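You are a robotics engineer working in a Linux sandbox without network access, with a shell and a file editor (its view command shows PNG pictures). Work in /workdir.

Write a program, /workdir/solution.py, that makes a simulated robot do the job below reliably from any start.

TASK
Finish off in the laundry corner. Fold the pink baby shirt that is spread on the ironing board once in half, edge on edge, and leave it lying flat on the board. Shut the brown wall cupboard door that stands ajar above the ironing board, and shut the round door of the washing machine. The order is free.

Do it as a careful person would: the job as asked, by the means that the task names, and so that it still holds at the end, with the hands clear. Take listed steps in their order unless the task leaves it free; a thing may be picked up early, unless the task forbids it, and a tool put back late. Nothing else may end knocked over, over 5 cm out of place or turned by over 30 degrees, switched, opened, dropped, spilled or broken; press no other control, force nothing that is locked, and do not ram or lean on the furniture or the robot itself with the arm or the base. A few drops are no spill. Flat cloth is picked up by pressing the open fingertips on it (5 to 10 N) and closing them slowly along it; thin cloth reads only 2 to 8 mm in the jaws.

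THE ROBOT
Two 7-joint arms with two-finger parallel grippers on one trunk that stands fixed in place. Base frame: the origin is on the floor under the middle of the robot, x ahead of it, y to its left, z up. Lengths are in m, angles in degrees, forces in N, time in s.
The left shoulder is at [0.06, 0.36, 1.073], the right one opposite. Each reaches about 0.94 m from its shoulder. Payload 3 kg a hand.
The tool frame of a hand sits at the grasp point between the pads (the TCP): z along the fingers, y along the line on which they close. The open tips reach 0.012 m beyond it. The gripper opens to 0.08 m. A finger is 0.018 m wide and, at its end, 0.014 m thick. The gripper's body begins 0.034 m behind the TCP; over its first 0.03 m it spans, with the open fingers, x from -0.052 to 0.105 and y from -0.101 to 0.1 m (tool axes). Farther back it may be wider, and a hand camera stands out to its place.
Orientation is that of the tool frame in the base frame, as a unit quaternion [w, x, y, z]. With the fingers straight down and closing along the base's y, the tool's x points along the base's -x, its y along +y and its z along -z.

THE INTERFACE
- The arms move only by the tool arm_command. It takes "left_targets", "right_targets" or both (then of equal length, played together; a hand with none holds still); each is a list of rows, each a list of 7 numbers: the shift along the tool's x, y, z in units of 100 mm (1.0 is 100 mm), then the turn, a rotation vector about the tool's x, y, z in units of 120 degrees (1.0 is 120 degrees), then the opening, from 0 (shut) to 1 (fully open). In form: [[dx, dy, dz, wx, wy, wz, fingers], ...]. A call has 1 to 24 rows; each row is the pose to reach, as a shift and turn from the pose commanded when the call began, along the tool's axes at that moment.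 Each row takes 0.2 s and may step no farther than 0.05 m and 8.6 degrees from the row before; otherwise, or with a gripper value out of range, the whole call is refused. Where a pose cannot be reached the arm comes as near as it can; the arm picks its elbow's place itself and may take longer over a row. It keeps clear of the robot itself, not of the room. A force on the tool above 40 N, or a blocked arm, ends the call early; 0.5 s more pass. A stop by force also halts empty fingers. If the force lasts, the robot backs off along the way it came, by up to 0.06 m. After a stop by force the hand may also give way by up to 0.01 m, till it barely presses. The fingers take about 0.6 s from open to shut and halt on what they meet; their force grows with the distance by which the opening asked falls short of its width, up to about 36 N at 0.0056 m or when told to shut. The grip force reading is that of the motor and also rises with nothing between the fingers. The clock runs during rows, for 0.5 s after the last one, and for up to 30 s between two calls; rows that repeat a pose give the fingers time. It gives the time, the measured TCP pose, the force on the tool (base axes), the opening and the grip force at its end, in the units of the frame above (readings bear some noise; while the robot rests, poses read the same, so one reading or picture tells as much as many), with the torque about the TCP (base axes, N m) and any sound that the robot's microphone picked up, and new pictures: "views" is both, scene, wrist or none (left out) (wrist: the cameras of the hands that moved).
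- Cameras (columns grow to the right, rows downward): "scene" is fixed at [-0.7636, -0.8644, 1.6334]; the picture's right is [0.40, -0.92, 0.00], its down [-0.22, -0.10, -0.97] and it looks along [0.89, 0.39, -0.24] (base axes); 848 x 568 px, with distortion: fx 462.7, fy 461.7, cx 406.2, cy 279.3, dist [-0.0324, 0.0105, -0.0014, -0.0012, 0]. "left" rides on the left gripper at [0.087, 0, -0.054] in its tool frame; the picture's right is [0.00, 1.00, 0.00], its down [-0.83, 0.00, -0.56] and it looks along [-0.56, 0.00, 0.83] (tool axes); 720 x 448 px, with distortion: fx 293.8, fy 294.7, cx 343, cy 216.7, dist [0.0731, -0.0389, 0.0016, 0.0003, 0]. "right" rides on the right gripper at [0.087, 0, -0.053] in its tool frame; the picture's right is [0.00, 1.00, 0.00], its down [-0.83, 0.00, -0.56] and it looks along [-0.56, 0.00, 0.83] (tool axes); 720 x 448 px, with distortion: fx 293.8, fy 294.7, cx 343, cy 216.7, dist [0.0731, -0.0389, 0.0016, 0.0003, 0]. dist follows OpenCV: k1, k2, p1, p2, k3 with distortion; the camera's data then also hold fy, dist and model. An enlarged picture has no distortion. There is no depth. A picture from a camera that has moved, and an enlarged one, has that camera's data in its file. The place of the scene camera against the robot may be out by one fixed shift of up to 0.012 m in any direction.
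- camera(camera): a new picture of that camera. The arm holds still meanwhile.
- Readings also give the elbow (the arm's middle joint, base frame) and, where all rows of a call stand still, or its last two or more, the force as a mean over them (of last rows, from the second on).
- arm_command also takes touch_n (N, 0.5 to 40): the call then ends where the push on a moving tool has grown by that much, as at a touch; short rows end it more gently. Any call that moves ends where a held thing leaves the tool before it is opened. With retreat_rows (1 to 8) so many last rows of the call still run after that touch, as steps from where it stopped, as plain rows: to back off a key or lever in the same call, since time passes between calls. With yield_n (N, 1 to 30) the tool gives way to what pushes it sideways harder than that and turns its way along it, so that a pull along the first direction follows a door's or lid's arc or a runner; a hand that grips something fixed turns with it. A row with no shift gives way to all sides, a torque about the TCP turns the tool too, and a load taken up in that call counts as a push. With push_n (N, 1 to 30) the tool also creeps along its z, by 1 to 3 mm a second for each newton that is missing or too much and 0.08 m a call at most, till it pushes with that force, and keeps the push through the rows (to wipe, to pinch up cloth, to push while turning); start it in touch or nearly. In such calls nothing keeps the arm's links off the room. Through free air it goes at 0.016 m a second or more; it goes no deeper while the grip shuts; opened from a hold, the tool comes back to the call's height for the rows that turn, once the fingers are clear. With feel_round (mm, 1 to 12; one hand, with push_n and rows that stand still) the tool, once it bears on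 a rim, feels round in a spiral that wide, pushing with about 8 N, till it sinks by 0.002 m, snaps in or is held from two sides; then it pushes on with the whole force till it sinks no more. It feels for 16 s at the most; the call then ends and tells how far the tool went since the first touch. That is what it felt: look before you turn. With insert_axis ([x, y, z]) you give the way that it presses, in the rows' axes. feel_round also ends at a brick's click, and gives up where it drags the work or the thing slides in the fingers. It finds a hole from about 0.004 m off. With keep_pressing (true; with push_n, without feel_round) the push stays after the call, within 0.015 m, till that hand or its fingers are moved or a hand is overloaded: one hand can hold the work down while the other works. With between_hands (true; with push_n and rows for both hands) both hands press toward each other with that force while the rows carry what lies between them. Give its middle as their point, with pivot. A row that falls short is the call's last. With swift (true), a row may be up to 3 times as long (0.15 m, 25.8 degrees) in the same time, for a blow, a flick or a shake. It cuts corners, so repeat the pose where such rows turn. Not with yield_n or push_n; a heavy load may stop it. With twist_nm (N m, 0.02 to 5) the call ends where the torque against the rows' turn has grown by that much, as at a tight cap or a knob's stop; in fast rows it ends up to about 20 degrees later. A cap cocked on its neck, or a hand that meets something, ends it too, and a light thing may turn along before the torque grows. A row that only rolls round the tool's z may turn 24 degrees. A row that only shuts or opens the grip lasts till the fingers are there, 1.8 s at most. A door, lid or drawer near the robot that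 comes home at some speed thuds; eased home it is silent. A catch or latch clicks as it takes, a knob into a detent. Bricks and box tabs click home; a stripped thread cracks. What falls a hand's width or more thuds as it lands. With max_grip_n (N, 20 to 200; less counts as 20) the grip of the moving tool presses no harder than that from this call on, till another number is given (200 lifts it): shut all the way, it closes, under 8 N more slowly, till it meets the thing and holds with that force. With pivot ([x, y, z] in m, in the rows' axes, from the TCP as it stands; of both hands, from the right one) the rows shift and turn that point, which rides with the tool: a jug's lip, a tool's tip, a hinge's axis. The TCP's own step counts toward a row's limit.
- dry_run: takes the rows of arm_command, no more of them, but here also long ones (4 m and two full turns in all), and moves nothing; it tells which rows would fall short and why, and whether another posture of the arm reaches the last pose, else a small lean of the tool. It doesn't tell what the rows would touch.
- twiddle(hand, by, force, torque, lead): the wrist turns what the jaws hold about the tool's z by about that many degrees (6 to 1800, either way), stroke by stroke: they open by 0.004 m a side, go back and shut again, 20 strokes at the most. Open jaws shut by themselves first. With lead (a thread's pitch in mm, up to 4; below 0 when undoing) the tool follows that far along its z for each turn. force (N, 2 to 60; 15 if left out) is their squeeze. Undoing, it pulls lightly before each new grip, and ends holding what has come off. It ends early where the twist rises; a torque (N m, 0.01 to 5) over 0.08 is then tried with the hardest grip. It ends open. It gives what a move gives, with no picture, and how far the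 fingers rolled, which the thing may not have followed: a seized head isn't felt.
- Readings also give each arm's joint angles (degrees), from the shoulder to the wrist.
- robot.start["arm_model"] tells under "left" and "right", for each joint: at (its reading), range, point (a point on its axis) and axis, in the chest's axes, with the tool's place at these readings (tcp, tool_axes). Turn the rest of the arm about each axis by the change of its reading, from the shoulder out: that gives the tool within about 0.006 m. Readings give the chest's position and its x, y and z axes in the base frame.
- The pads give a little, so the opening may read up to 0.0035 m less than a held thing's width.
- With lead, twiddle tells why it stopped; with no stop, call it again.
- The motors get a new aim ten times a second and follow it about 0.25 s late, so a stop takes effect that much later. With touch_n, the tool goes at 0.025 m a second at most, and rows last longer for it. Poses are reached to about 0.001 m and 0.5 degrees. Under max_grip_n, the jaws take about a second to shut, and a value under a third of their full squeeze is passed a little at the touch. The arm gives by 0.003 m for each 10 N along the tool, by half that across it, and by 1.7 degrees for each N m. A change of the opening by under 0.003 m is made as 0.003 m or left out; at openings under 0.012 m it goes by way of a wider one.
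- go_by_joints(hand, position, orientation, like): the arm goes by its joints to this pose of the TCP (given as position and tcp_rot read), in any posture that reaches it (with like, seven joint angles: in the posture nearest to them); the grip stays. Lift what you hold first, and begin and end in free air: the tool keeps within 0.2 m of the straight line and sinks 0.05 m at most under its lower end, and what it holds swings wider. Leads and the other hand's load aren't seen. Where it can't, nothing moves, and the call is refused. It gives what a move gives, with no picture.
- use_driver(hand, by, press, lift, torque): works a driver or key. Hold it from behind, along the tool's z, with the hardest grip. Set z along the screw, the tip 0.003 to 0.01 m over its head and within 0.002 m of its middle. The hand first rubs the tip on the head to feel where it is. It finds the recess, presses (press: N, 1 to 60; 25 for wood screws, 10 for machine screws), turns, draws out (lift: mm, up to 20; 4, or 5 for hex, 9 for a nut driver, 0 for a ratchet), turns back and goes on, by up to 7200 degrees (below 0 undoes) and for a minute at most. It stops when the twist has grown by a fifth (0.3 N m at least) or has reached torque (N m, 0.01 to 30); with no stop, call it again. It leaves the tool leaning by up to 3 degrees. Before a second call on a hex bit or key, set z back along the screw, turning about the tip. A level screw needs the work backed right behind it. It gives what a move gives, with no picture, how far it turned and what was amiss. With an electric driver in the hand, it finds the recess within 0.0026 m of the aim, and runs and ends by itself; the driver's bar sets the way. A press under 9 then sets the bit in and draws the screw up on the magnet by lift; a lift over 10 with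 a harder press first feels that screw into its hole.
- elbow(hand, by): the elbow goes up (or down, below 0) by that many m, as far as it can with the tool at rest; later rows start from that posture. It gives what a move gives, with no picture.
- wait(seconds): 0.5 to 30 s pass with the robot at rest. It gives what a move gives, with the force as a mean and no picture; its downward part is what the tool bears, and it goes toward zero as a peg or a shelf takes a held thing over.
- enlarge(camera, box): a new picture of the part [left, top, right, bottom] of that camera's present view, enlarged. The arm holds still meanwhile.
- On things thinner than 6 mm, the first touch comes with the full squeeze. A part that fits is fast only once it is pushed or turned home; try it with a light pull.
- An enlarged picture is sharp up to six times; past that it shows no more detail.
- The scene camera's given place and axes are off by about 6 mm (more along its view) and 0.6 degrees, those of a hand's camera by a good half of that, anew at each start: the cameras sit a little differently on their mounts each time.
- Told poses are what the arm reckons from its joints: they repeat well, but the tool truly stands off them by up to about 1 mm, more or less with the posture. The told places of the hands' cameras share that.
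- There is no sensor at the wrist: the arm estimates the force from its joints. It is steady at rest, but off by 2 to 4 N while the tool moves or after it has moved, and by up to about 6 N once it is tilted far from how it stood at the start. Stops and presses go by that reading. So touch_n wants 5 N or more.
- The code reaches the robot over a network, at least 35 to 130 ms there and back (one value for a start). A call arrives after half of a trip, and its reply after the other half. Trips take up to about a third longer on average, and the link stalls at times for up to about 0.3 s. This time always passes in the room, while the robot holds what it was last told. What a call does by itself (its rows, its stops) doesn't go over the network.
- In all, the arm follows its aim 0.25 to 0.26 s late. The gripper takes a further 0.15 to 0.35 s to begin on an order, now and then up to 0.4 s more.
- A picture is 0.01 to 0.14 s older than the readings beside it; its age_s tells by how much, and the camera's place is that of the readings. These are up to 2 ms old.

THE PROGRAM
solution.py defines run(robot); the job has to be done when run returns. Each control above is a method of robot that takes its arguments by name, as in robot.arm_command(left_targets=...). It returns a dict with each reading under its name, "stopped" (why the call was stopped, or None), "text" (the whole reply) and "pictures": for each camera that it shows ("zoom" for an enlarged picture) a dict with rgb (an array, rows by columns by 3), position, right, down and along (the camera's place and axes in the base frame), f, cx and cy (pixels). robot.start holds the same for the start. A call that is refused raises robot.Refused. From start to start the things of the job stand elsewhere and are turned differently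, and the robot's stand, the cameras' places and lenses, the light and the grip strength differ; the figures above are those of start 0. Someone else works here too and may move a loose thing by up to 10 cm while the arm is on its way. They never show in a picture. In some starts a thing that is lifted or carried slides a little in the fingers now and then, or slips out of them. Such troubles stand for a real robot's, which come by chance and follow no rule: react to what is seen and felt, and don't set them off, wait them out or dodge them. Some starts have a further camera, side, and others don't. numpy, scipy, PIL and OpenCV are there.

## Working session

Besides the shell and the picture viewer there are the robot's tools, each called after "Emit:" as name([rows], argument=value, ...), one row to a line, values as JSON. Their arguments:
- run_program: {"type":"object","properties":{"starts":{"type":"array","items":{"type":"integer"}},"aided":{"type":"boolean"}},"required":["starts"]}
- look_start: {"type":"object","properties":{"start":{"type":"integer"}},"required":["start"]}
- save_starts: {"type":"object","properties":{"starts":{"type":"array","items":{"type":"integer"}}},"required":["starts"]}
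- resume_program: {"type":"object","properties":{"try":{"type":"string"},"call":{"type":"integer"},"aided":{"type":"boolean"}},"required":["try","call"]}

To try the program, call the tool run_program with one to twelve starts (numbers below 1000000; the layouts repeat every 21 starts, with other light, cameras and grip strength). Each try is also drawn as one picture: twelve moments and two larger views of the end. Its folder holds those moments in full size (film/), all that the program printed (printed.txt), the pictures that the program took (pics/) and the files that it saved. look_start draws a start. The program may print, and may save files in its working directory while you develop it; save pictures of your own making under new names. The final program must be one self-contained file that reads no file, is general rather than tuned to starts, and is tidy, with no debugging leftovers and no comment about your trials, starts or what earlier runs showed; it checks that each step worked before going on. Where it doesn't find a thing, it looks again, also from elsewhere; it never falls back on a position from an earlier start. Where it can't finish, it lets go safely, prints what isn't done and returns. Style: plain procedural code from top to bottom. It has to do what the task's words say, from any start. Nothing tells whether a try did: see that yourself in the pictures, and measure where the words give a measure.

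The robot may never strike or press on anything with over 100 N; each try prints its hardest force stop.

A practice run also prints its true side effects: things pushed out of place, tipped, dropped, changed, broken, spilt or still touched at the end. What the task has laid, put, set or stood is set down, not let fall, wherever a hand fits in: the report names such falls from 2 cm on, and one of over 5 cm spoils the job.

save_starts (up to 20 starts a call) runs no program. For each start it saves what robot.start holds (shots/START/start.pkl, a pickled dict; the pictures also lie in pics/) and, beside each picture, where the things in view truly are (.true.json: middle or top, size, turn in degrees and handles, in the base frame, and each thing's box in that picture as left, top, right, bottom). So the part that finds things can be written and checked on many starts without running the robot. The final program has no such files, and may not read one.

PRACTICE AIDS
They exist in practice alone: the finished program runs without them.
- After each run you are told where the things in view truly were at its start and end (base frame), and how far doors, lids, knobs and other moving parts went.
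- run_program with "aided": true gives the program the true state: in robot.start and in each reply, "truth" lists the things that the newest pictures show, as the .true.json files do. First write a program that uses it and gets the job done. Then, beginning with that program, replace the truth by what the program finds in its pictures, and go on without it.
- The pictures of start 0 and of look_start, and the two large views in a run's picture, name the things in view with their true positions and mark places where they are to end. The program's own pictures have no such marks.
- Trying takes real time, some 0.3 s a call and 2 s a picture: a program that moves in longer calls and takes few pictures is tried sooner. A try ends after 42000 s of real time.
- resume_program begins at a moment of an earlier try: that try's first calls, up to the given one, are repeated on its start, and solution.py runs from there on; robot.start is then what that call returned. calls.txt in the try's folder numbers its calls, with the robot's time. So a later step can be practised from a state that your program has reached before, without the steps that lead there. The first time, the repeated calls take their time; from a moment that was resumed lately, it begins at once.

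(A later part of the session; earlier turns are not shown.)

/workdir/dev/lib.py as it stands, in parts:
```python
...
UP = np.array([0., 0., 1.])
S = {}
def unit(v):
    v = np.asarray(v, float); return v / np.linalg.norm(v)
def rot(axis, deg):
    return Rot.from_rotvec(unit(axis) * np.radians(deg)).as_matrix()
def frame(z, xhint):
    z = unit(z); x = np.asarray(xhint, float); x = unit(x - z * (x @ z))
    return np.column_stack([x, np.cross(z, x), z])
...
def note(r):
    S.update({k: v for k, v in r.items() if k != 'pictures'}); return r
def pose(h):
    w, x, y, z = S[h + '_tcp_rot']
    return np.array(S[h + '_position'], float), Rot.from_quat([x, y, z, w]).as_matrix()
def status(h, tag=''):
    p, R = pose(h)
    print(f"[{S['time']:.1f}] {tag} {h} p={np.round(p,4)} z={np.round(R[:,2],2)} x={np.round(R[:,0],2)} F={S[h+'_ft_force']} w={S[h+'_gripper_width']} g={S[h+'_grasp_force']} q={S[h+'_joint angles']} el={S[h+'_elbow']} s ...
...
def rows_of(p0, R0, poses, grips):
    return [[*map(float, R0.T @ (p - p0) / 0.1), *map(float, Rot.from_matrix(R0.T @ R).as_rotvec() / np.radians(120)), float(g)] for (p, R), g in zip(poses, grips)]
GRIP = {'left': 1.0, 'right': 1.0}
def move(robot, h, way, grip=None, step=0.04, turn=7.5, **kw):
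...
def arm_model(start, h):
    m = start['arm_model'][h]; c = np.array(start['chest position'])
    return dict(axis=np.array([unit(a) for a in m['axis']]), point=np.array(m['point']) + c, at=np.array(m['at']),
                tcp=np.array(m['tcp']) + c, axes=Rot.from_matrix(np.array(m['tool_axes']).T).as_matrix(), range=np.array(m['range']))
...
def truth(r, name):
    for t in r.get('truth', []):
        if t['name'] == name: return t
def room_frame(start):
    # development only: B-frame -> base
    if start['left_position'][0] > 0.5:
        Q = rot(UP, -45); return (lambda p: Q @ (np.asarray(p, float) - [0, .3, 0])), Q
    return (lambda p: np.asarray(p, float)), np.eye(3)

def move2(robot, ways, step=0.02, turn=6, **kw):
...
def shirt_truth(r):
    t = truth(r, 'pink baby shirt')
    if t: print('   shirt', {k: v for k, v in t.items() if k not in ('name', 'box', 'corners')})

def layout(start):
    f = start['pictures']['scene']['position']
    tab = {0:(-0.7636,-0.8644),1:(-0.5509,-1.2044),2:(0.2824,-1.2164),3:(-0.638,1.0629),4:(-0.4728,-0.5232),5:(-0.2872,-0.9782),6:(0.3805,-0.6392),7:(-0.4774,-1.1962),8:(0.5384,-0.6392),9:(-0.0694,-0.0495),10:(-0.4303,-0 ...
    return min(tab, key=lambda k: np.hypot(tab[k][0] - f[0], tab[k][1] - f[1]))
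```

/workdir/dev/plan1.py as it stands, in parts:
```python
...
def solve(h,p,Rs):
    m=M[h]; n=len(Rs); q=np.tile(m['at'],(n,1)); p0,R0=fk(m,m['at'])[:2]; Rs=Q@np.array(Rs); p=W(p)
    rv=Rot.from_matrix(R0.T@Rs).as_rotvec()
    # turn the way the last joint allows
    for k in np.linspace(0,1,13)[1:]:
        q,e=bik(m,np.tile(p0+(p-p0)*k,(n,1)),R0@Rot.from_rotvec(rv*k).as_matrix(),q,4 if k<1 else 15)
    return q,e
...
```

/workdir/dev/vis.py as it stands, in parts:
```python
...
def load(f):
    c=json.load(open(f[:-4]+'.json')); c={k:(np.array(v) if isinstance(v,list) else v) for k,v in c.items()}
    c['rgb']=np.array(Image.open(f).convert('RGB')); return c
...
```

```bash
cd /workdir
cat > dev/plan.py <<'E'

MODEL, ROOM, MOUNT = {}, {}, {}
OTHER = {'left': 'right', 'right': 'left'}
LOG = []
def print(*a):
    LOG.append(' '.join(str(x) for x in a))
    open('log.txt', 'w').write('\n'.join(LOG) + '\n')

def kinematics(hand, q):
    m = MODEL[hand]; q = np.atleast_2d(q)
    R = np.tile(np.eye(3), (len(q), 1, 1)); t = np.zeros((len(q), 3)); pts, axs = [], []
    for j in range(7):
        a, p = m['axis'][j], m['point'][j]
        pts.append(R @ p + t); axs.append(R @ a)
        K = np.cross(np.eye(3), a); th = np.radians(q[:, j] - m['at'][j])[:, None, None]
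        R = R @ (np.eye(3) + np.sin(th) * K + (1 - np.cos(th)) * (K @ K))
        t = pts[-1] - R @ p
    return R @ m['tcp'] + t, R @ m['axes'], np.stack(pts, 1), np.stack(axs, 1)

def track(hand, p, R, q, rounds=4):
    lo, hi = MODEL[hand]['range'].T
    for _ in range(rounds):
        pp, RR, pts, axs = kinematics(hand, q)
        e = np.hstack([p - pp, 0.3 * Rot.from_matrix(R @ RR.transpose(0, 2, 1)).as_rotvec()])
        J = np.concatenate([np.cross(axs, pp[:, None] - pts), 0.3 * axs], 2)
        dq = np.degrees(J @ np.linalg.solve(J.transpose(0, 2, 1) @ J + 4e-4 * np.eye(6), e[..., None]))[..., 0]
        q = np.clip(q + dq * np.minimum(1, 20 / (np.abs(dq).max(1, keepdims=True) + 1e-9)), lo, hi)
    return q, np.linalg.norm(e, axis=1)

HAND = np.array([(0, 0, -.25, .052), (0, 0, -.19, .052), (0, 0, -.13, .05), (0, -.068, -.068, .036), (0, 0, -.068, .036),
                 (0, .068, -.068, .036), (-.03, 0, -.056, .022), (.085, 0, -.058, .024)])
RADII = np.r_[[.085] * 3, [.065] * 3, [.07] * 3, [.065] * 2, [.065] * 4, [.055] * 3, HAND[:, 3]]
def balls(hand, q):
    p, R, pts, axs = kinematics(hand, q)
    fore = axs[:, 4] * np.sign(np.sum(axs[:, 4] * (pts[:, 4] - pts[:, 3]), 1))[:, None]
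    out = [pts[:, 1] - UP * d for d in (.3, .2, .1)] + [pts[:, 1] + s * axs[:, 1] for s in (-.07, 0, .07)]
    out += [pts[:, 1] + k * (pts[:, 2] - pts[:, 1]) for k in (.3, .6, .9)] + [pts[:, 3] + s * axs[:, 3] for s in (-.06, .06)]
    out += [pts[:, 4] - d * fore for d in (.3, .22, .14, .07)] + [pts[:, 4] + s * axs[:, 5] for s in (-.06, 0, .06)]
    return np.stack(out + [p + R @ b[:3] for b in HAND], 1)

def room_gap(B, boxes):
    gap = np.full(B.shape[:-1], 1.0)
    for centre, axes, half in boxes:
        d = np.abs((B - centre) @ axes) - half
        gap = np.minimum(gap, np.linalg.norm(np.maximum(d, 0), axis=-1) + np.minimum(d.max(-1), 0))
    return gap - RADII

def rehearse(hand, ways, q0=None, skip=(), alone=False, counts=None):
    m = MODEL[hand]; lo, hi = m['range'].T
    q = np.tile(S[hand + '_joint angles'] if q0 is None else q0, (len(ways), 1)).astype(float)
    p0, R0 = kinematics(hand, q)[:2]
    boxes = [b for n, b in ROOM.items() if n not in skip]
    other = balls(OTHER[hand], S[OTHER[hand] + '_joint angles'])[0]
    margin = np.full(len(ways), 1.0); trail = []; ends = []
    for k in range(len(ways[0])):
        p1 = np.array([w[k][0] for w in ways], float); R1 = np.array([w[k][1] for w in ways])
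        rv = Rot.from_matrix(R0.transpose(0, 2, 1) @ R1).as_rotvec()
        n = counts[k] if counts else int(max(1, np.linalg.norm(p1 - p0, axis=1).max() / .06, np.linalg.norm(rv, axis=1).max() / .25) + .9)
        for i in range(1, n + 1):
            q, err = track(hand, p0 + (p1 - p0) * i / n, R0 @ Rot.from_rotvec(rv * i / n).as_matrix(), q)
            B = balls(hand, q); trail.append(B)
            gap = room_gap(B, boxes)
            gap = np.minimum(gap[:, 6:-len(HAND)].min(1), gap[:, -len(HAND):].min(1) + .03)
            if not alone:
                gap = np.minimum(gap, (np.linalg.norm(B[:, 6:, None] - other, axis=-1) - RADII[6:, None] - RADII).min((1, 2)))
            own = (np.linalg.norm(B[:, 15:, None] - B[:, None, :8], axis=-1) - RADII[15:, None] - RADII[:8]).min((1, 2))
            slack = np.minimum(np.minimum(q - lo, hi - q).min(1), q[:, 3] - 32) * .004
            margin = np.minimum.reduce([margin, gap, own, slack, np.where(err < .002, 1, -err)])
        p0, R0 = p1, R1; ends.append(q)
    return margin, np.stack(ends, 1), np.stack(trail, 1)

def aim(hand, eye, target, roll=0):
    along = unit(np.asarray(target) - eye); right = rot(along, roll) @ unit(np.cross(UP, along))
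    offset, axes = MOUNT[hand]
    R = np.column_stack([right, np.cross(along, right), along]) @ axes.T
    return eye - R @ offset, R

def setup(start):
    note(start)
    for h in ('left', 'right'):
        MODEL[h] = arm_model(start, h); c = start['pictures'][h]; p, R = pose(h)
        MOUNT[h] = (R.T @ (c['position'] - p), Rot.from_matrix(R.T @ np.column_stack([c['right'], c['down'], c['along']])).as_matrix())
    ROOM['plate'] = (np.array([-.025, 0, .70]), np.eye(3), np.array([.175, .5, .04]))
    ROOM['mast'] = (np.array([-.15, 0, 1.17]), np.eye(3), np.array([.07, .06, .45]))
    W, Q = room_frame(start)
    def box(lo, hi): return (W((np.array(lo) + hi) / 2), Q, (np.array(hi) - lo) / 2)
    ROOM['board'] = box([.495, -.55, .84], [.86, .67, .88])
    ROOM['wall'] = box([.95, -2, 0], [1.5, 2, 2.5])
    ROOM['cupboard'] = box([.61, -.3, 1.51], [1, 1.32, 2.1])
    ROOM['door'] = (W([.56, .295, 1.774]), Q @ rot(UP, -25), np.array([.025, .2, .262]))
    ROOM['washer'] = box([.39, .745, 0], [.95, 1.34, .85])
    ROOM['hatch'] = (W([.289, 1.065, .442]), Q @ rot(UP, -30), np.array([.035, .225, .225]))
E
cat > dev/e3.py <<'E'
import itertools
def tool(Q, tx, ty=0, yaw=0):
    return Q @ rot([1, 0, 0], ty) @ rot([0, 1, 0], -tx) @ rot(UP, yaw) @ frame([0, 0, -1], [-1, 0, 0])

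def pinch(robot, h, spot, R, inward, gap):
    tip = spot - inward * gap / 2
    low = R[:, 2] * 0.012 - R[:, 0] * 0.009 * np.sign(R[2, 0]) * (abs(R[2, 0]) > 0.05)
    p = tip - low
    move(robot, h, [(p + [0, 0, 0.06], R), (p + [0, 0, 0.012], R)], grip=gap / 0.08, step=0.048, turn=8.4)
    r = move(robot, h, [(p - [0, 0, 0.012], R)], touch_n=5); status(h, 'touch')
    p0, R0 = pose(h)
    ks = [0, 0] + list(np.linspace(0, 1, 9)[1:]) + [1]
    rows = rows_of(p0, R0, [(p0 + inward * gap / 2 * k, R0) for k in ks], [(1 - k) * gap / 0.08 for k in ks])
    GRIP[h] = 0
    r = note(robot.arm_command(**{h + '_targets': rows}, push_n=7, views='wrist')); status(h, 'pinch'); shirt_truth(r)

def let_go(robot, h, out, style):
    p, R = pose(h); GRIP[h] = 0.3
    if style == 0:
        way = [(p, R)] * 3 + [(p + out * .01, R), (p + out * .02, R), (p + out * .025 + UP * .02, R), (p + out * .025 + UP * .05, R)]
    elif style == 1:
        way = [(p, R)] * 4 + [(p + UP * .01, R), (p + UP * .025, R), (p + UP * .05, R)]
    else:
        way = [(p, R)] * 3 + [(p + out * .008 + UP * .003, R), (p + out * .016 + UP * .009, R), (p + out * .022 + UP * .02, R), (p + out * .025 + UP * .05, R)]
    r = note(robot.arm_command(**{h + '_targets': rows_of(p, R, way, [.15] + [.3] * 9)}, views='wrist')); status(h, 'let go'); shirt_truth(r)

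def fold_a(robot, s, Rend, hang, style, d, gap):
    W, Q = room_frame(robot.start); c, m = 'right', 'left'; Y = Q[:, 1]
    Rc = tool(Q, 0); Rm = tool(Q, 25)
    move2(robot, {c: [(W([.725, .48, 1.0]), Rc)], m: [(W([.33, .5, 1.05]), Rm)]}, step=.048, turn=8.4)
    pinch(robot, c, W([.725, .483 - d, .881]), Rc, -Y, gap)
    pinch(robot, m, W([.537, .33 - d, .881]), Rm, -Y, gap)
    pc, pm = pose(c)[0], pose(m)[0]; rc, rm = .283 - d, .13 - d
    def at(p, r, t, sh):
        return p + Y * (sh - r - t) + UP * (.004 + r - abs(t))
    def both(t, sh, Rc, Rm, tag, extra=0):
        r = move2(robot, {c: [(at(pc, rc, t, sh), Rc)], m: [(at(pm, rm, max(t, -rm), sh) + extra, Rm)]}, step=.02, turn=8, views='wrist'); status(c, tag); status(m, tag); shirt_truth(r)
    if hang:
        both(-rm, 0, tool(Q, 0, 15), Rm, 'up')
        both(0, 0, tool(Q, -10, 20), tool(Q, 20, -10), 'top')
        both(0, s + .03, tool(Q, -10, 20), tool(Q, 20, -10), 'dragged')
    else:
        move2(robot, {c: [(pc + UP * .006, Rc)], m: [(pm + UP * .006, Rm)]})
        both(-rc, s, Rc, Rm, 'shifted')
        both(-rm, s, tool(Q, 0, 15), Rm, 'up')
        both(0, s, tool(Q, -10, 20), tool(Q, 20, -10), 'top')
    both(rm, s, tool(Q, 0, 28), tool(Q, *Rend), 'hem down', -Y * .008 + UP * .005)
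    let_go(robot, m, -Y, style)
    move(robot, m, [(W([.4, .45, 1.03]), Rm)], step=.048, turn=8.4)
    move(robot, c, [(at(pc, rc, rc, s) - Y * .008 + UP * .005, tool(Q, 0, 28))], step=.02); status(c, 'cuff down')
    let_go(robot, c, -Y, style)
    r = move(robot, c, [(W([.7, .15 + s, 1.12]), tool(Q, -25))], grip=1, step=.048, turn=8.4, views='both'); status(c, 'look'); shirt_truth(r)

def look(robot, hands, eyes, target, want=3):
    seen = []
    for _ in range(want):
        best = None
        for h in hands:
            es = [e for e in eyes if all(np.linalg.norm(e - s) > .17 for s in seen)]
            if not es: continue
            ways = [[aim(h, e, target, roll)] for e in es for roll in (0, -30, 30)]
            mg = rehearse(h, ways)[0]
            sc = np.minimum(mg, .06) - .03 * np.array([np.linalg.norm(w[0][0] - pose(h)[0]) for w in ways]) - np.tile([0, .004, .004], len(es))
            i = int(np.argmax(sc))
            if mg[i] > .02 and (best is None or sc[i] > best[0]): best = (sc[i], h, ways[i], es[i // 3], mg[i])
        if best is None: print('no view'); return
        _, h, way, e, mg = best; seen.append(e)
        r = move(robot, h, way, step=.048, turn=8.4, views='wrist', grip=1); status(h, f'view {np.round(e,2)} margin {mg:.3f} off {np.linalg.norm(pose(h)[0]-way[0][0]):.3f}')

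def door_truth(r, name):
    t = truth(r, name); print('   door', t and t['now'], [l for l in r['text'].split('\n') if 'sound' in l or 'hear' in l or 'click' in l])

def push_door(robot, hands, name, hinge, Q, angle, spot, tools, skip, backs):
    W = room_frame(robot.start)[0]
    best = None
    for h in hands:
        ways = []
        p0, R0 = pose(h)
        for (R, follow), back in itertools.product(tools, backs):
            def at(a, off=0):
                T = Q @ rot(UP, -a); Ra = Q @ rot(UP, -a * follow) @ R
                return hinge + T @ (spot - [off, 0, 0]) - Ra[:, 2] * .012, Ra
            pa, Ra = at(angle, .05)
            ways.append([(pa + Q @ back, Ra), (pa, Ra), at(angle), at(angle * .66), at(angle * .33), at(0), at(0, -.02)])
        m1, q1, _ = rehearse(h, [w[:2] for w in ways])
        m2 = rehearse(h, [w[:6] for w in ways], skip=skip)[0]
        mg = np.minimum(m1, m2); i = int(np.argmax(mg))
        print(h, 'margins', np.round(np.sort(mg)[::-1][:8], 3), i // len(backs), i % len(backs))
        if best is None or mg[i] > best[0]: best = (mg[i], h, ways[i])
    mg, h, way = best
    if mg < .005: print('no plan'); return
    r = move(robot, h, way[:2], grip=0, step=.048, turn=8.4, views='both'); status(h, 'before'); door_truth(r, name)
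    r = move(robot, h, way[2:], step=.012, touch_n=8, views='wrist'); status(h, 'pushed'); door_truth(r, name)
    todo = way[2:]
    for k in range(10):
        p, R = pose(h); short = (way[5][0] - p) @ Q[:, 0]
        print('   short by', round(short, 4))
        if short > .02:
            r = move(robot, h, [w for w in way[2:] if (w[0] - p) @ Q[:, 0] > .01], step=.012, touch_n=10, views='wrist')
        else:
            r = move(robot, h, [(p + Q[:, 0] * .002, R)] + [(p + Q[:, 0] * .003, R)] * 3, views='wrist')
        status(h, 'more'); door_truth(r, name)
        if np.linalg.norm(S[h + '_ft_force']) > 30 or (r['stopped'] and short <= .02): break
    print(r['text'])
    p, R = pose(h)
    r = move(robot, h, [(p - Q[:, 0] * .03, R), (p - Q[:, 0] * .1, R)], step=.03, views='both'); status(h, 'back'); door_truth(r, name)
    return h

def cupboard(robot):
    W, Q = room_frame(robot.start)
    eyes = [W([x, y, z]) for x in (0, .1, .2) for y in (-.05, .1, .25, .4, .55, .7) for z in (1.3, 1.42)]
    look(robot, ['left', 'right'], eyes, W([.62, .2, 1.6]))
    tools = [(rot(UP, yaw) @ frame(rot([0, 1, 0], -pitch) @ [1, 0, 0], -UP), 1) for pitch in (15, 30, 42) for yaw in (-12, 0, 12)]
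    h = push_door(robot, ['left', 'right'], 'mending cupboard left door', W([.646, .471, 1.512]), Q, 25, np.array([0, -.31, .043]), tools, ('door',),
              [np.array(b) for b in ([-.05, 0, -.1], [0, 0, -.2], [0, .15, -.15], [-.1, .1, -.05])])
    del ROOM['door']
    look(robot, ['left', 'right'], eyes, W([.62, .2, 1.6]), 2)

def washer(robot, handle):
    W, Q = room_frame(robot.start)
    eyes = [W([x, y, z]) for x in (-.3, -.15, 0, .1) for y in (.7, .85, 1., 1.15) for z in (.85, 1.0)]
    look(robot, ['left'], eyes, W([.33, 1.04, .47]))
    if handle:
        spot = np.array([-.074, -.4435, .02]); pitches = (45, 55, 62)
    else:
        spot = np.array([-.03, -.238 - .19 * np.cos(.9), .19 * np.sin(.9)]); pitches = (35, 45, 50)
    tools = [(rot(UP, yaw) @ rot([1, 0, 0], lean) @ frame(rot([0, 1, 0], pitch) @ [1, 0, 0], -UP), f) for pitch in pitches for yaw in (0, 15) for lean in (0, 20, 35) for f in (0, .5, 1)]
    push_door(robot, ['left'], 'washing machine door', W([.4, 1.276, .442]), Q, 30, spot, tools, ('hatch',), [np.array(b) for b in ([0, 0, .25], [-.05, 0, .15])])
    ROOM['hatch'] = (W([.4, 1.04, .442]), Q, np.array([.035, .225, .225]))
    look(robot, ['left'], eyes, W([.33, 1.04, .47]), 2)

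def run(robot):
    setup(robot.start); L = layout(robot.start)
    move2(robot, {h: [(pose(h)[0] - UP * .17, pose(h)[1])] for h in ('left', 'right')}, step=.048)
    if L == 0: fold_a(robot, .10, (15, -25), False, 0, .02, .03)
    if L == 1: fold_a(robot, .14, (25, -10), False, 1, .022, .034)
    if L == 4: fold_a(robot, .18, (22, 0), False, 2, .024, .036)
    if L == 5: fold_a(robot, .14, (25, -10), True, 2, .02, .036)
    if L == 7: fold_a(robot, .12, (20, -15), False, 2, .025, .03)
    if L == 13: fold_a(robot, .14, (25, -10), False, 0, .018, .04)
    if L in (9, 2): cupboard(robot)
    if L in (10, 3): washer(robot, False)
    if L in (12, 8): washer(robot, True)
E
cat > dev/fake.py <<'E'
# kinematic stand-in for the robot: checks row limits and reach, no contacts
import pickle,numpy as np,time
from scipy.spatial.transform import Rotation as Rot
class Fake:
    class Refused(Exception): pass
    def __init__(s,n,ns):
        s.start=pickle.load(open(f'/workdir/shots/{n}/start.pkl','rb')); s.ns=ns; s.r=dict(s.start); s.t=0; s.worst=1
    def arm_command(s,**k):
        ns=s.ns; r=dict(s.r); r['stopped']=None; rows={h:k[h+'_targets'] for h in('left','right') if h+'_targets' in k}
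        n=len(next(iter(rows.values()))); assert 1<=n<=24; s.t+=.2*n+.5
        q={h:np.array([r[h+'_joint angles']],float) for h in('left','right')}; base={}
        for h in rows:
            w,x,y,z=r[h+'_tcp_rot']; base[h]=(np.array(r[h+'_position']),Rot.from_quat([x,y,z,w]).as_matrix()); last=np.zeros(6)
            for row in rows[h]:
                row=np.array(row); assert np.linalg.norm(row[:3]-last[:3])<=.5001 and (Rot.from_rotvec(row[3:6]*2.094).inv()*Rot.from_rotvec(last[3:]*2.094)).magnitude()<=np.radians(8.6) and 0<=row[6]<=1; last=row[:6]
        for i in range(n):
            for h in rows:
                row=np.array(rows[h][i]); p0,R0=base[h]; p=p0+R0@row[:3]*.1; R=R0@Rot.from_rotvec(row[3:6]*np.radians(120)).as_matrix()
                if 'touch_n' in k and .85<p[2]<.894: p[2]=.894
                q[h],e=ns['track'](h,p[None],R[None],q[h],8)
                if e[0]>.002: print('SHORT',h,round(s.t,1),i,e)
                x,y,z,w=Rot.from_matrix(R).as_quat(); r[h+'_position']=p.tolist(); r[h+'_tcp_rot']=[w,x,y,z]; r[h+'_joint angles']=np.round(q[h][0],1).tolist(); r[h+'_gripper_width']=max(.003,row[6]*.08)
            A,B=ns['balls']('left',q['left'])[0],ns['balls']('right',q['right'])[0]; Rr=ns['RADII']
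            s.worst=min(s.worst,(np.linalg.norm(A[:,None]-B,axis=-1)-Rr[:,None]-Rr).min())
        r['time']=s.t; s.r=r; return r
E
cat dev/lib.py dev/plan.py dev/e3.py > solution.py
mkdir -p /tmp/w; cd /tmp/w; cat > /workdir/dev/t1.py <<'E'
import sys,time; sys.path.insert(0,'/workdir/dev')
from fake import *
for n in map(int,sys.argv[1:]):
    ns={}; exec(open('/workdir/solution.py').read(),ns); f=Fake(n,ns); t=time.time(); ns['run'](f)
    print('==',n,'sim',round(f.t,1),'cpu',round(time.time()-t,1),'arm gap',round(f.worst,3))
    for l in ns['LOG']:
        if 'margin' in l or 'no ' in l: print('   ',l[:90], l[l.find(' q='):l.find(' el=')] if ' q=' in l else '')
E
python3 /workdir/dev/t1.py 0 1 4 5 7 9 2 10 3 12 8
```

```text
== 0 sim 33.6 cpu 0.5 arm gap 0.021
== 1 sim 33.6 cpu 0.5 arm gap 0.035
== 4 sim 34.2 cpu 0.5 arm gap 0.033
== 5 sim 33.7 cpu 0.5 arm gap 0.017
== 7 sim 33.8 cpu 0.5 arm gap 0.018
== 9 sim 9.2 cpu 1.0 arm gap 0.25
    [4.6] view [0.35 0.21 1.3 ] margin 0.126 off 0.000 left p=[0.3546 0.1422 1.3743] z=[ 0.02   q=[41.9, -54.1, -18.9, 142.0, 60.9, 59.3, -82.4]
    [5.9] view [0.18 0.18 1.3 ] margin 0.060 off 0.000 left p=[0.1951 0.1096 1.3747] z=[ 0.26   q=[32.1, -84.0, 9.8, 158.3, 67.3, 46.6, -55.8]
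    [7.2] view [0.32 0.04 1.3 ] margin 0.068 off 0.000 left p=[ 0.3234 -0.026   1.3814] z=[ 0.  q=[41.7, -41.2, 5.2, 137.2, 92.4, 39.2, -93.1]
    left margins [-0.128 -0.139 -0.144 -0.148 -0.153 -0.157 -0.157 -0.16 ] 0 3 
    right margins [-0.041 -0.045 -0.046 -0.048 -0.049 -0.055 -0.057 -0.057] 2 3 
    no plan 
    [7.9] view [0.32 0.04 1.3 ] margin 0.147 off 0.000 left p=[ 0.3234 -0.026   1.3814] z=[ 0.  q=[41.7, -41.2, 5.2, 137.2, 92.4, 39.2, -93.1]
    [9.2] view [0.42 0.14 1.42] margin 0.154 off 0.000 left p=[0.4171 0.063  1.485 ] z=[-0.08   q=[37.4, -27.3, -13.1, 107.9, 61.6, 74.3, -74.8]
== 2 sim 34.5 cpu 1.5 arm gap 0.149
    [3.8] view [0.2  0.25 1.42] margin 0.074 off 0.000 left p=[0.2689 0.2423 1.4952] z=[ 0.97   q=[7.6, -80.5, 11.2, 142.9, -0.8, 38.9, 12.0]
    [6.7] view [ 0.2  -0.05  1.3 ] margin 0.063 off 0.000 right p=[ 0.2485 -0.0214  1.3842] z=  q=[17.2, -70.9, 37.7, 155.6, 18.3, 3.4, 17.0]
    [9.0] view [0.2  0.7  1.42] margin 0.057 off 0.000 left p=[0.268  0.6523 1.4796] z=[ 0.38   q=[53.5, -79.1, -44.9, 89.0, 6.6, 102.8, -17.2]
    left margins [ 0.018  0.018  0.018 -0.025 -0.025 -0.026 -0.045 -0.047] 0 3 
    right margins [-0.069 -0.074 -0.075 -0.075 -0.08  -0.082 -0.082 -0.084] 8 2 
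    [31.4] view [ 0.2  -0.05  1.3 ] margin 0.074 off 0.000 right p=[ 0.2485 -0.0214  1.3842] z  q=[17.2, -70.9, 37.7, 155.6, 18.3, 3.4, 17.0]
    [34.5] view [0.2  0.7  1.42] margin 0.030 off 0.000 left p=[0.268  0.6523 1.4796] z=[ 0.38  q=[37.8, -60.2, -57.8, 87.5, 26.6, 108.9, -34.0]
== 10 sim 32.6 cpu 0.8 arm gap 0.45
    [2.8] view [0.46 0.32 1.  ] margin 0.153 off 0.000 left p=[0.541  0.3096 0.9392] z=[-0.08   q=[2.3, 2.5, 3.6, 135.8, -0.1, 46.5, 0.5]
    [4.1] view [0.49 0.49 1.  ] margin 0.153 off 0.000 left p=[0.5611 0.4421 0.9431] z=[-0.03   q=[-6.3, 4.4, -2.7, 133.5, -1.9, 43.6, -45.8]
    [5.4] view [0.67 0.53 1.  ] margin 0.178 off 0.000 left p=[0.6968 0.4567 0.934 ] z=[-0.05   q=[-6.5, 26.0, -0.4, 103.0, -10.1, 53.4, -71.2]
    left margins [0.066 0.062 0.055 0.053 0.036 0.032 0.024 0.021] 0 0 
    [31.3] view [0.67 0.53 0.85] margin 0.094 off 0.000 left p=[0.6997 0.4486 0.7958] z=[-0.    q=[11.2, 41.9, -20.1, 103.6, 21.1, 38.4, -91.6]
    [32.6] view [0.49 0.49 0.85] margin 0.156 off 0.000 left p=[0.5673 0.4372 0.8072] z=[ 0.09  q=[14.8, 23.9, -20.4, 134.9, 37.5, 21.3, -76.8]
== 3 sim 34.0 cpu 0.9 arm gap 0.45
    [4.6] view [0.1  0.85 1.  ] margin 0.088 off 0.000 left p=[0.163  0.9015 0.9394] z=[-0.06   q=[-26.2, 20.3, -54.0, 122.3, 17.2, 50.7, -51.1]
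    [5.9] view [0. 1. 1.] margin 0.215 off 0.000 left p=[0.0836 1.0097 0.9433] z=[-0.04 -0.01   q=[-50.8, 32.8, -42.1, 101.7, 23.5, 55.5, -95.1]
    [7.2] view [0.1  1.15 1.  ] margin 0.147 off 0.000 left p=[0.1695 1.1163 0.9343] z=[-0.13   q=[-58.9, 51.5, -32.8, 68.8, 18.9, 63.5, -114.2]
    left margins [0.066 0.066 0.066 0.066 0.065 0.065 0.06  0.06 ] 0 1 
    [32.7] view [0.1  0.85 0.85] margin 0.099 off 0.000 left p=[0.1694 0.9068 0.8025] z=[ 0.05  q=[-46.0, 32.5, -30.4, 124.6, 39.3, 29.1, -67.5]
    [34.0] view [0.   1.   0.85] margin 0.172 off 0.000 left p=[0.0914 1.0107 0.8073] z=[ 0.12  q=[-66.7, 41.9, -23.4, 102.3, 34.3, 42.0, -104.1]
== 12 sim 33.2 cpu 0.9 arm gap 0.45
    [2.8] view [0.46 0.32 1.  ] margin 0.152 off 0.000 left p=[0.5406 0.3107 0.9395] z=[-0.08   q=[2.2, 2.5, 3.6, 135.9, -0.2, 46.4, 0.6]
    [4.1] view [0.49 0.49 1.  ] margin 0.152 off 0.000 left p=[0.5613 0.4433 0.9434] z=[-0.03   q=[-6.4, 4.4, -2.7, 133.5, -1.9, 43.5, -45.8]
    [5.4] view [0.67 0.53 1.  ] margin 0.178 off 0.000 left p=[0.6977 0.4575 0.9344] z=[-0.05   q=[-6.5, 26.2, -0.4, 102.8, -10.1, 53.3, -71.2]
    left margins [ 0.006  0.005  0.004 -0.022 -0.023 -0.026 -0.027 -0.027] 36 1 
    [31.9] view [0.67 0.53 0.85] margin 0.033 off 0.000 left p=[0.7005 0.4495 0.796 ] z=[-0.    q=[10.9, 42.0, -19.9, 103.4, 21.0, 38.4, -91.5]
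    [33.2] view [0.49 0.49 0.85] margin 0.156 off 0.000 left p=[0.5675 0.4384 0.8074] z=[ 0.1   q=[14.5, 24.0, -20.2, 134.9, 37.4, 21.2, -76.7]
== 8 sim 34.8 cpu 0.9 arm gap 0.45
    [4.6] view [0.1  0.85 1.  ] margin 0.088 off 0.000 left p=[0.1627 0.902  0.9392] z=[-0.06   q=[-26.4, 20.3, -53.9, 122.3, 17.3, 50.6, -51.1]
    [5.9] view [0. 1. 1.] margin 0.216 off 0.000 left p=[0.0836 1.0103 0.9432] z=[-0.04 -0.     q=[-51.0, 32.8, -42.0, 101.6, 23.5, 55.5, -95.1]
    [7.2] view [0.1  1.15 1.  ] margin 0.146 off 0.000 left p=[0.1699 1.1167 0.9341] z=[-0.13   q=[-59.1, 51.6, -32.7, 68.6, 18.9, 63.5, -114.1]
    left margins [0.051 0.05  0.044 0.044 0.044 0.043 0.043 0.043] 27 0 
    [33.5] view [0.1  0.85 0.85] margin 0.081 off 0.000 left p=[0.1691 0.9073 0.8023] z=[ 0.05  q=[-48.3, 31.8, -28.3, 124.8, 37.2, 28.2, -66.1]
    [34.8] view [0.   1.   0.85] margin 0.173 off 0.000 left p=[0.0915 1.0112 0.8072] z=[ 0.12  q=[-68.7, 41.4, -21.1, 102.4, 32.3, 41.3, -102.9]
```

```bash
cd /tmp/w; cat > /workdir/dev/t2.py <<'E'
import sys,time,itertools; sys.path.insert(0,'/workdir/dev')
from fake import *
np.set_printoptions(precision=3,suppress=True,linewidth=170)
for n,h in((9,'right'),(2,'left')):
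    ns={}; exec(open('/workdir/solution.py').read(),ns); f=Fake(n,ns); ns['setup'](f.start); globals().update({k:v for k,v in ns.items() if k not in('print','__builtins__')})
    move2(f,{a:[(pose(a)[0]-UP*.17,pose(a)[1])] for a in('left','right')},step=.048)
    W,Q=room_frame(f.start); hinge=W([.646,.471,1.512]); spot=np.array([0,-.31,.043])
    res=[]
    cands=list(itertools.product((0,15,30,45),(-25,-12,0,12,25),(-45,0,45),(0,1),([-.05,0,-.2],[0,.15,-.2],[-.1,.1,-.1],[-.1,.2,-.15],[.0,.0,-.3],[0,-.15,-.25],[-.05,.05,-.1])))
    ways=[]
    for pitch,yaw,roll,follow,back in cands:
        R=rot(UP,yaw)@frame(rot([0,1,0],-pitch)@[1,0,0],-UP)@rot(UP,roll)
        def at(a,off=0):
            T=Q@rot(UP,-a); Ra=Q@rot(UP,-a*follow-12*(1-follow))@R
            return hinge+T@(spot-[off,0,0])-Ra[:,2]*.012,Ra
        pa,Ra=at(25,.05)
        ways.append([(pa+Q@back,Ra),(pa,Ra),at(25),at(12),at(0)])
    t=time.time()
    m1,q1,_=rehearse(h,[w[:2] for w in ways]); m2,q2,_=rehearse(h,ways,skip=('door',))
    mg=np.minimum(m1,m2); print(n,time.time()-t,S[h+'_joint angles'])
    for i in np.argsort(-mg)[:10]: print(cands[i],round(m1[i],3),round(m2[i],3),q2[i,1].round(),q2[i,-1].round())
E
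python3 /workdir/dev/t2.py
```

```text
9 1.4776220321655273 [2.9, -52.5, -2.2, 152.8, -1.8, 79.8, 1.9]
(0, 12, -45, 0, [0, 0.15, -0.2]) 0.053 0.038 [-12. -76.  10. 134. -48.  50.   2.] [-17. -58.  -8. 131. -61.  28.   6.]
(0, 12, -45, 0, [-0.05, 0.05, -0.1]) 0.051 0.038 [-10. -76.  10. 134. -50.  52.   4.] [-14. -58.  -9. 130. -64.  30.   8.]
(0, 12, -45, 0, [-0.1, 0.1, -0.1]) 0.061 0.038 [ -8. -75.  10. 134. -52.  53.   5.] [-11. -58. -10. 130. -67.  31.   9.]
(0, 0, -45, 1, [-0.05, 0.05, -0.1]) 0.047 0.038 [-20. -68.  21. 127. -58.  72.  15.] [ -6. -59. -11. 130. -71.  35.  11.]
(15, 12, -45, 1, [-0.05, 0.05, -0.1]) 0.04 0.034 [-20. -78.  15. 139. -68.  47.  21.] [ -12.  -58.  -18.  130. -101.    6.   38.]
(15, 12, -45, 1, [-0.1, 0.1, -0.1]) 0.031 0.031 [-17. -78.  15. 139. -71.  49.  22.] [  -7.  -59.  -20.  131. -101.   10.   36.]
(15, 12, -45, 0, [-0.1, 0.1, -0.1]) 0.034 0.03 [-16. -81.   8. 142. -66.  35.  17.] [-27. -57.  -8. 131. -97.  12.  42.]
(15, 0, -45, 1, [-0.05, 0.05, -0.1]) 0.041 0.03 [-22. -74.  20. 136. -71.  60.  24.] [ -14.  -59.  -11.  132. -100.   21.   39.]
(15, 25, -45, 0, [-0.1, 0.2, -0.15]) 0.028 0.028 [-14. -82.   2. 145. -58.  22.   8.] [-41. -52.  -9. 134. -72. -17.  23.]
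(0, 0, -45, 1, [-0.05, 0, -0.2]) 0.027 0.027 [-22. -69.  21. 127. -56.  70.  14.] [ -9. -59. -10. 130. -68.  33.  10.]
2 1.409085750579834 [5.1, -30.1, -4.4, 138.6, -2.3, 71.3, 2.0]
(0, 0, -45, 1, [0, 0.15, -0.2]) 0.063 0.038 [ 15. -44.   6. 127.  40.   8.  10.] [-57. -32.  60. 102.  20.   5.  52.]
(0, 0, -45, 1, [-0.1, 0.2, -0.15]) 0.062 0.038 [ 17. -44.   5. 128.  37.   7.  12.] [-57. -31.  59. 102.  18.   4.  54.]
(0, 0, -45, 1, [-0.1, 0.1, -0.1]) 0.08 0.038 [ 18. -44.   5. 128.  35.   7.  14.] [-56. -31.  59. 102.  16.   4.  55.]
(0, 0, -45, 1, [-0.05, 0.05, -0.1]) 0.093 0.038 [ 18. -44.   4. 128.  34.   7.  14.] [-56. -31.  59. 102.  16.   4.  55.]
(0, 0, -45, 1, [-0.05, 0, -0.2]) 0.041 0.038 [ 18. -44.   4. 128.  34.   7.  14.] [-56. -31.  59. 102.  16.   4.  55.]
(0, 0, 0, 1, [0, 0.15, -0.2]) 0.053 0.038 [ 26. -44.  -2. 130.  13.   5. -15.] [-52. -27.  55. 103.  -2.   4.  24.]
(0, 0, 0, 1, [-0.1, 0.2, -0.15]) 0.055 0.038 [ 26. -44.  -3. 130.  11.   5. -13.] [-51. -27.  55. 103.  -4.   4.  25.]
(0, 0, 0, 1, [-0.1, 0.1, -0.1]) 0.073 0.038 [ 27. -44.  -4. 130.   9.   5. -12.] [-51. -27.  54. 103.  -5.   4.  27.]
(0, 0, 0, 1, [-0.05, 0.05, -0.1]) 0.085 0.038 [ 27. -44.  -4. 130.   9.   5. -11.] [-50. -27.  54. 103.  -6.   4.  27.]
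(0, 0, 45, 1, [-0.1, 0.2, -0.15]) 0.041 0.038 [ 34. -45. -11. 130. -14.   5. -39.] [-41. -21.  46. 101. -31.   6.   1.]
```

```bash
cd /workdir; python3 - <<'E'
s=open('dev/e3.py').read()
s=s.replace("tools = [(rot(UP, yaw) @ frame(rot([0, 1, 0], -pitch) @ [1, 0, 0], -UP), 1) for pitch in (15, 30, 42) for yaw in (-12, 0, 12)]",
"tools = [(rot(UP, yaw) @ frame(rot([0, 1, 0], -pitch) @ [1, 0, 0], -UP) @ rot(UP, roll), 1) for pitch in (0, 15) for yaw in (0, 10) for roll in (-45, -20, 0, 20, 45)]")
s=s.replace("([-.05, 0, -.1], [0, 0, -.2], [0, .15, -.15], [-.1, .1, -.05])","([-.05, 0.05, -.1], [0, .15, -.2], [-.1, .1, -.1])")
s=s.replace("np.array([0, -.31, .043])","np.array([0, -.29, .043])")
open('dev/e3.py','w').write(s)
s=open('dev/fake.py').read()
s=s.replace("s.worst=min(s.worst,(np.linalg.norm(A[:,None]-B,axis=-1)-Rr[:,None]-Rr).min())","""D=np.linalg.norm(A[:,None]-B,axis=-1)-Rr[:,None]-Rr
            if D.min()<s.worst: s.worst=D.min(); s.where=(round(s.t,1),i,n,np.unravel_index(D.argmin(),D.shape),ns['LOG'][-1][:30] if ns.get('LOG') else '')""")
open('dev/fake.py','w').write(s)
s=open('dev/t1.py').read()
s=s.replace("round(f.worst,3))","round(f.worst,3),f.where)")
open('dev/t1.py','w').write(s)
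E
cat dev/lib.py dev/plan.py dev/e3.py > solution.py; cd /tmp/w; python3 /workdir/dev/t1.py 0 1 4 5 7 9 2 | cut -c1-170
```

```text
== 0 sim 33.6 cpu 0.5 arm gap 0.021 (25.2, 5, 7, (np.int64(15), np.int64(5)), '[23.3] hem down left p=[ 0.298')
== 1 sim 33.6 cpu 0.5 arm gap 0.035 (25.6, 6, 7, (np.int64(15), np.int64(5)), '[23.7] hem down left p=[ 0.328')
== 4 sim 34.2 cpu 0.5 arm gap 0.033 (26.0, 6, 7, (np.int64(15), np.int64(5)), '[24.1] hem down left p=[ 0.357')
== 5 sim 33.7 cpu 0.5 arm gap 0.017 (25.3, 6, 7, (np.int64(15), np.int64(5)), '[23.4] hem down left p=[ 0.326')
== 7 sim 33.8 cpu 0.5 arm gap 0.018 (25.4, 5, 7, (np.int64(15), np.int64(5)), '[23.5] hem down left p=[ 0.316')
== 9 sim 31.3 cpu 1.3 arm gap 0.048 (10.7, 11, 15, (np.int64(21), np.int64(18)), 'right margins [0.038 0.034 0.0')
    [4.6] view [0.35 0.21 1.3 ] margin 0.126 off 0.000 left p=[0.3546 0.1422 1.3743] z=[ 0.02   q=[41.9, -54.1, -18.9, 142.0, 60.9, 59.3, -82.4]
    [5.9] view [0.18 0.18 1.3 ] margin 0.060 off 0.000 left p=[0.1951 0.1096 1.3747] z=[ 0.26   q=[32.1, -84.0, 9.8, 158.3, 67.3, 46.6, -55.8]
    [7.2] view [0.32 0.04 1.3 ] margin 0.068 off 0.000 left p=[ 0.3234 -0.026   1.3814] z=[ 0.  q=[41.7, -41.2, 5.2, 137.2, 92.4, 39.2, -93.1]
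    left margins [-0.121 -0.125 -0.126 -0.129 -0.13  -0.131 -0.131 -0.131] 13 2 
    right margins [0.038 0.034 0.03  0.028 0.028 0.019 0.018 0.009] 0 0 
    [30.0] view [0.32 0.04 1.3 ] margin 0.147 off 0.000 left p=[ 0.3234 -0.026   1.3814] z=[ 0  q=[41.7, -41.2, 5.2, 137.2, 92.4, 39.2, -93.1]
    [31.3] view [0.42 0.14 1.42] margin 0.154 off 0.000 left p=[0.4171 0.063  1.485 ] z=[-0.08  q=[37.4, -27.3, -13.1, 107.9, 61.6, 74.3, -74.8]
== 2 sim 33.7 cpu 1.5 arm gap 0.129 (33.7, 3, 7, (np.int64(15), np.int64(23)), '[31.8] view [ 0.2  -0.05  1.3 ')
    [3.8] view [0.2  0.25 1.42] margin 0.074 off 0.000 left p=[0.2689 0.2423 1.4952] z=[ 0.97   q=[7.6, -80.5, 11.2, 142.9, -0.8, 38.9, 12.0]
    [6.7] view [ 0.2  -0.05  1.3 ] margin 0.063 off 0.000 right p=[ 0.2485 -0.0214  1.3842] z=  q=[17.2, -70.9, 37.7, 155.6, 18.3, 3.4, 17.0]
    [9.0] view [0.2  0.7  1.42] margin 0.057 off 0.000 left p=[0.268  0.6523 1.4796] z=[ 0.38   q=[53.5, -79.1, -44.9, 89.0, 6.6, 102.8, -17.2]
    left margins [0.038 0.038 0.038 0.038 0.038 0.038 0.038 0.038] 4 2 
    right margins [-0.073 -0.073 -0.077 -0.077 -0.078 -0.079 -0.079 -0.08 ] 19 1 
    [31.8] view [ 0.2  -0.05  1.3 ] margin 0.074 off 0.000 right p=[ 0.2485 -0.0214  1.3842] z  q=[17.2, -70.9, 37.7, 155.6, 18.3, 3.4, 17.0]
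    [33.7] view [0.2  0.25 1.42] margin 0.077 off 0.000 left p=[0.2689 0.2423 1.4952] z=[ 0.97  q=[11.4, -79.8, 10.1, 142.8, -6.8, 39.1, 16.4]
```

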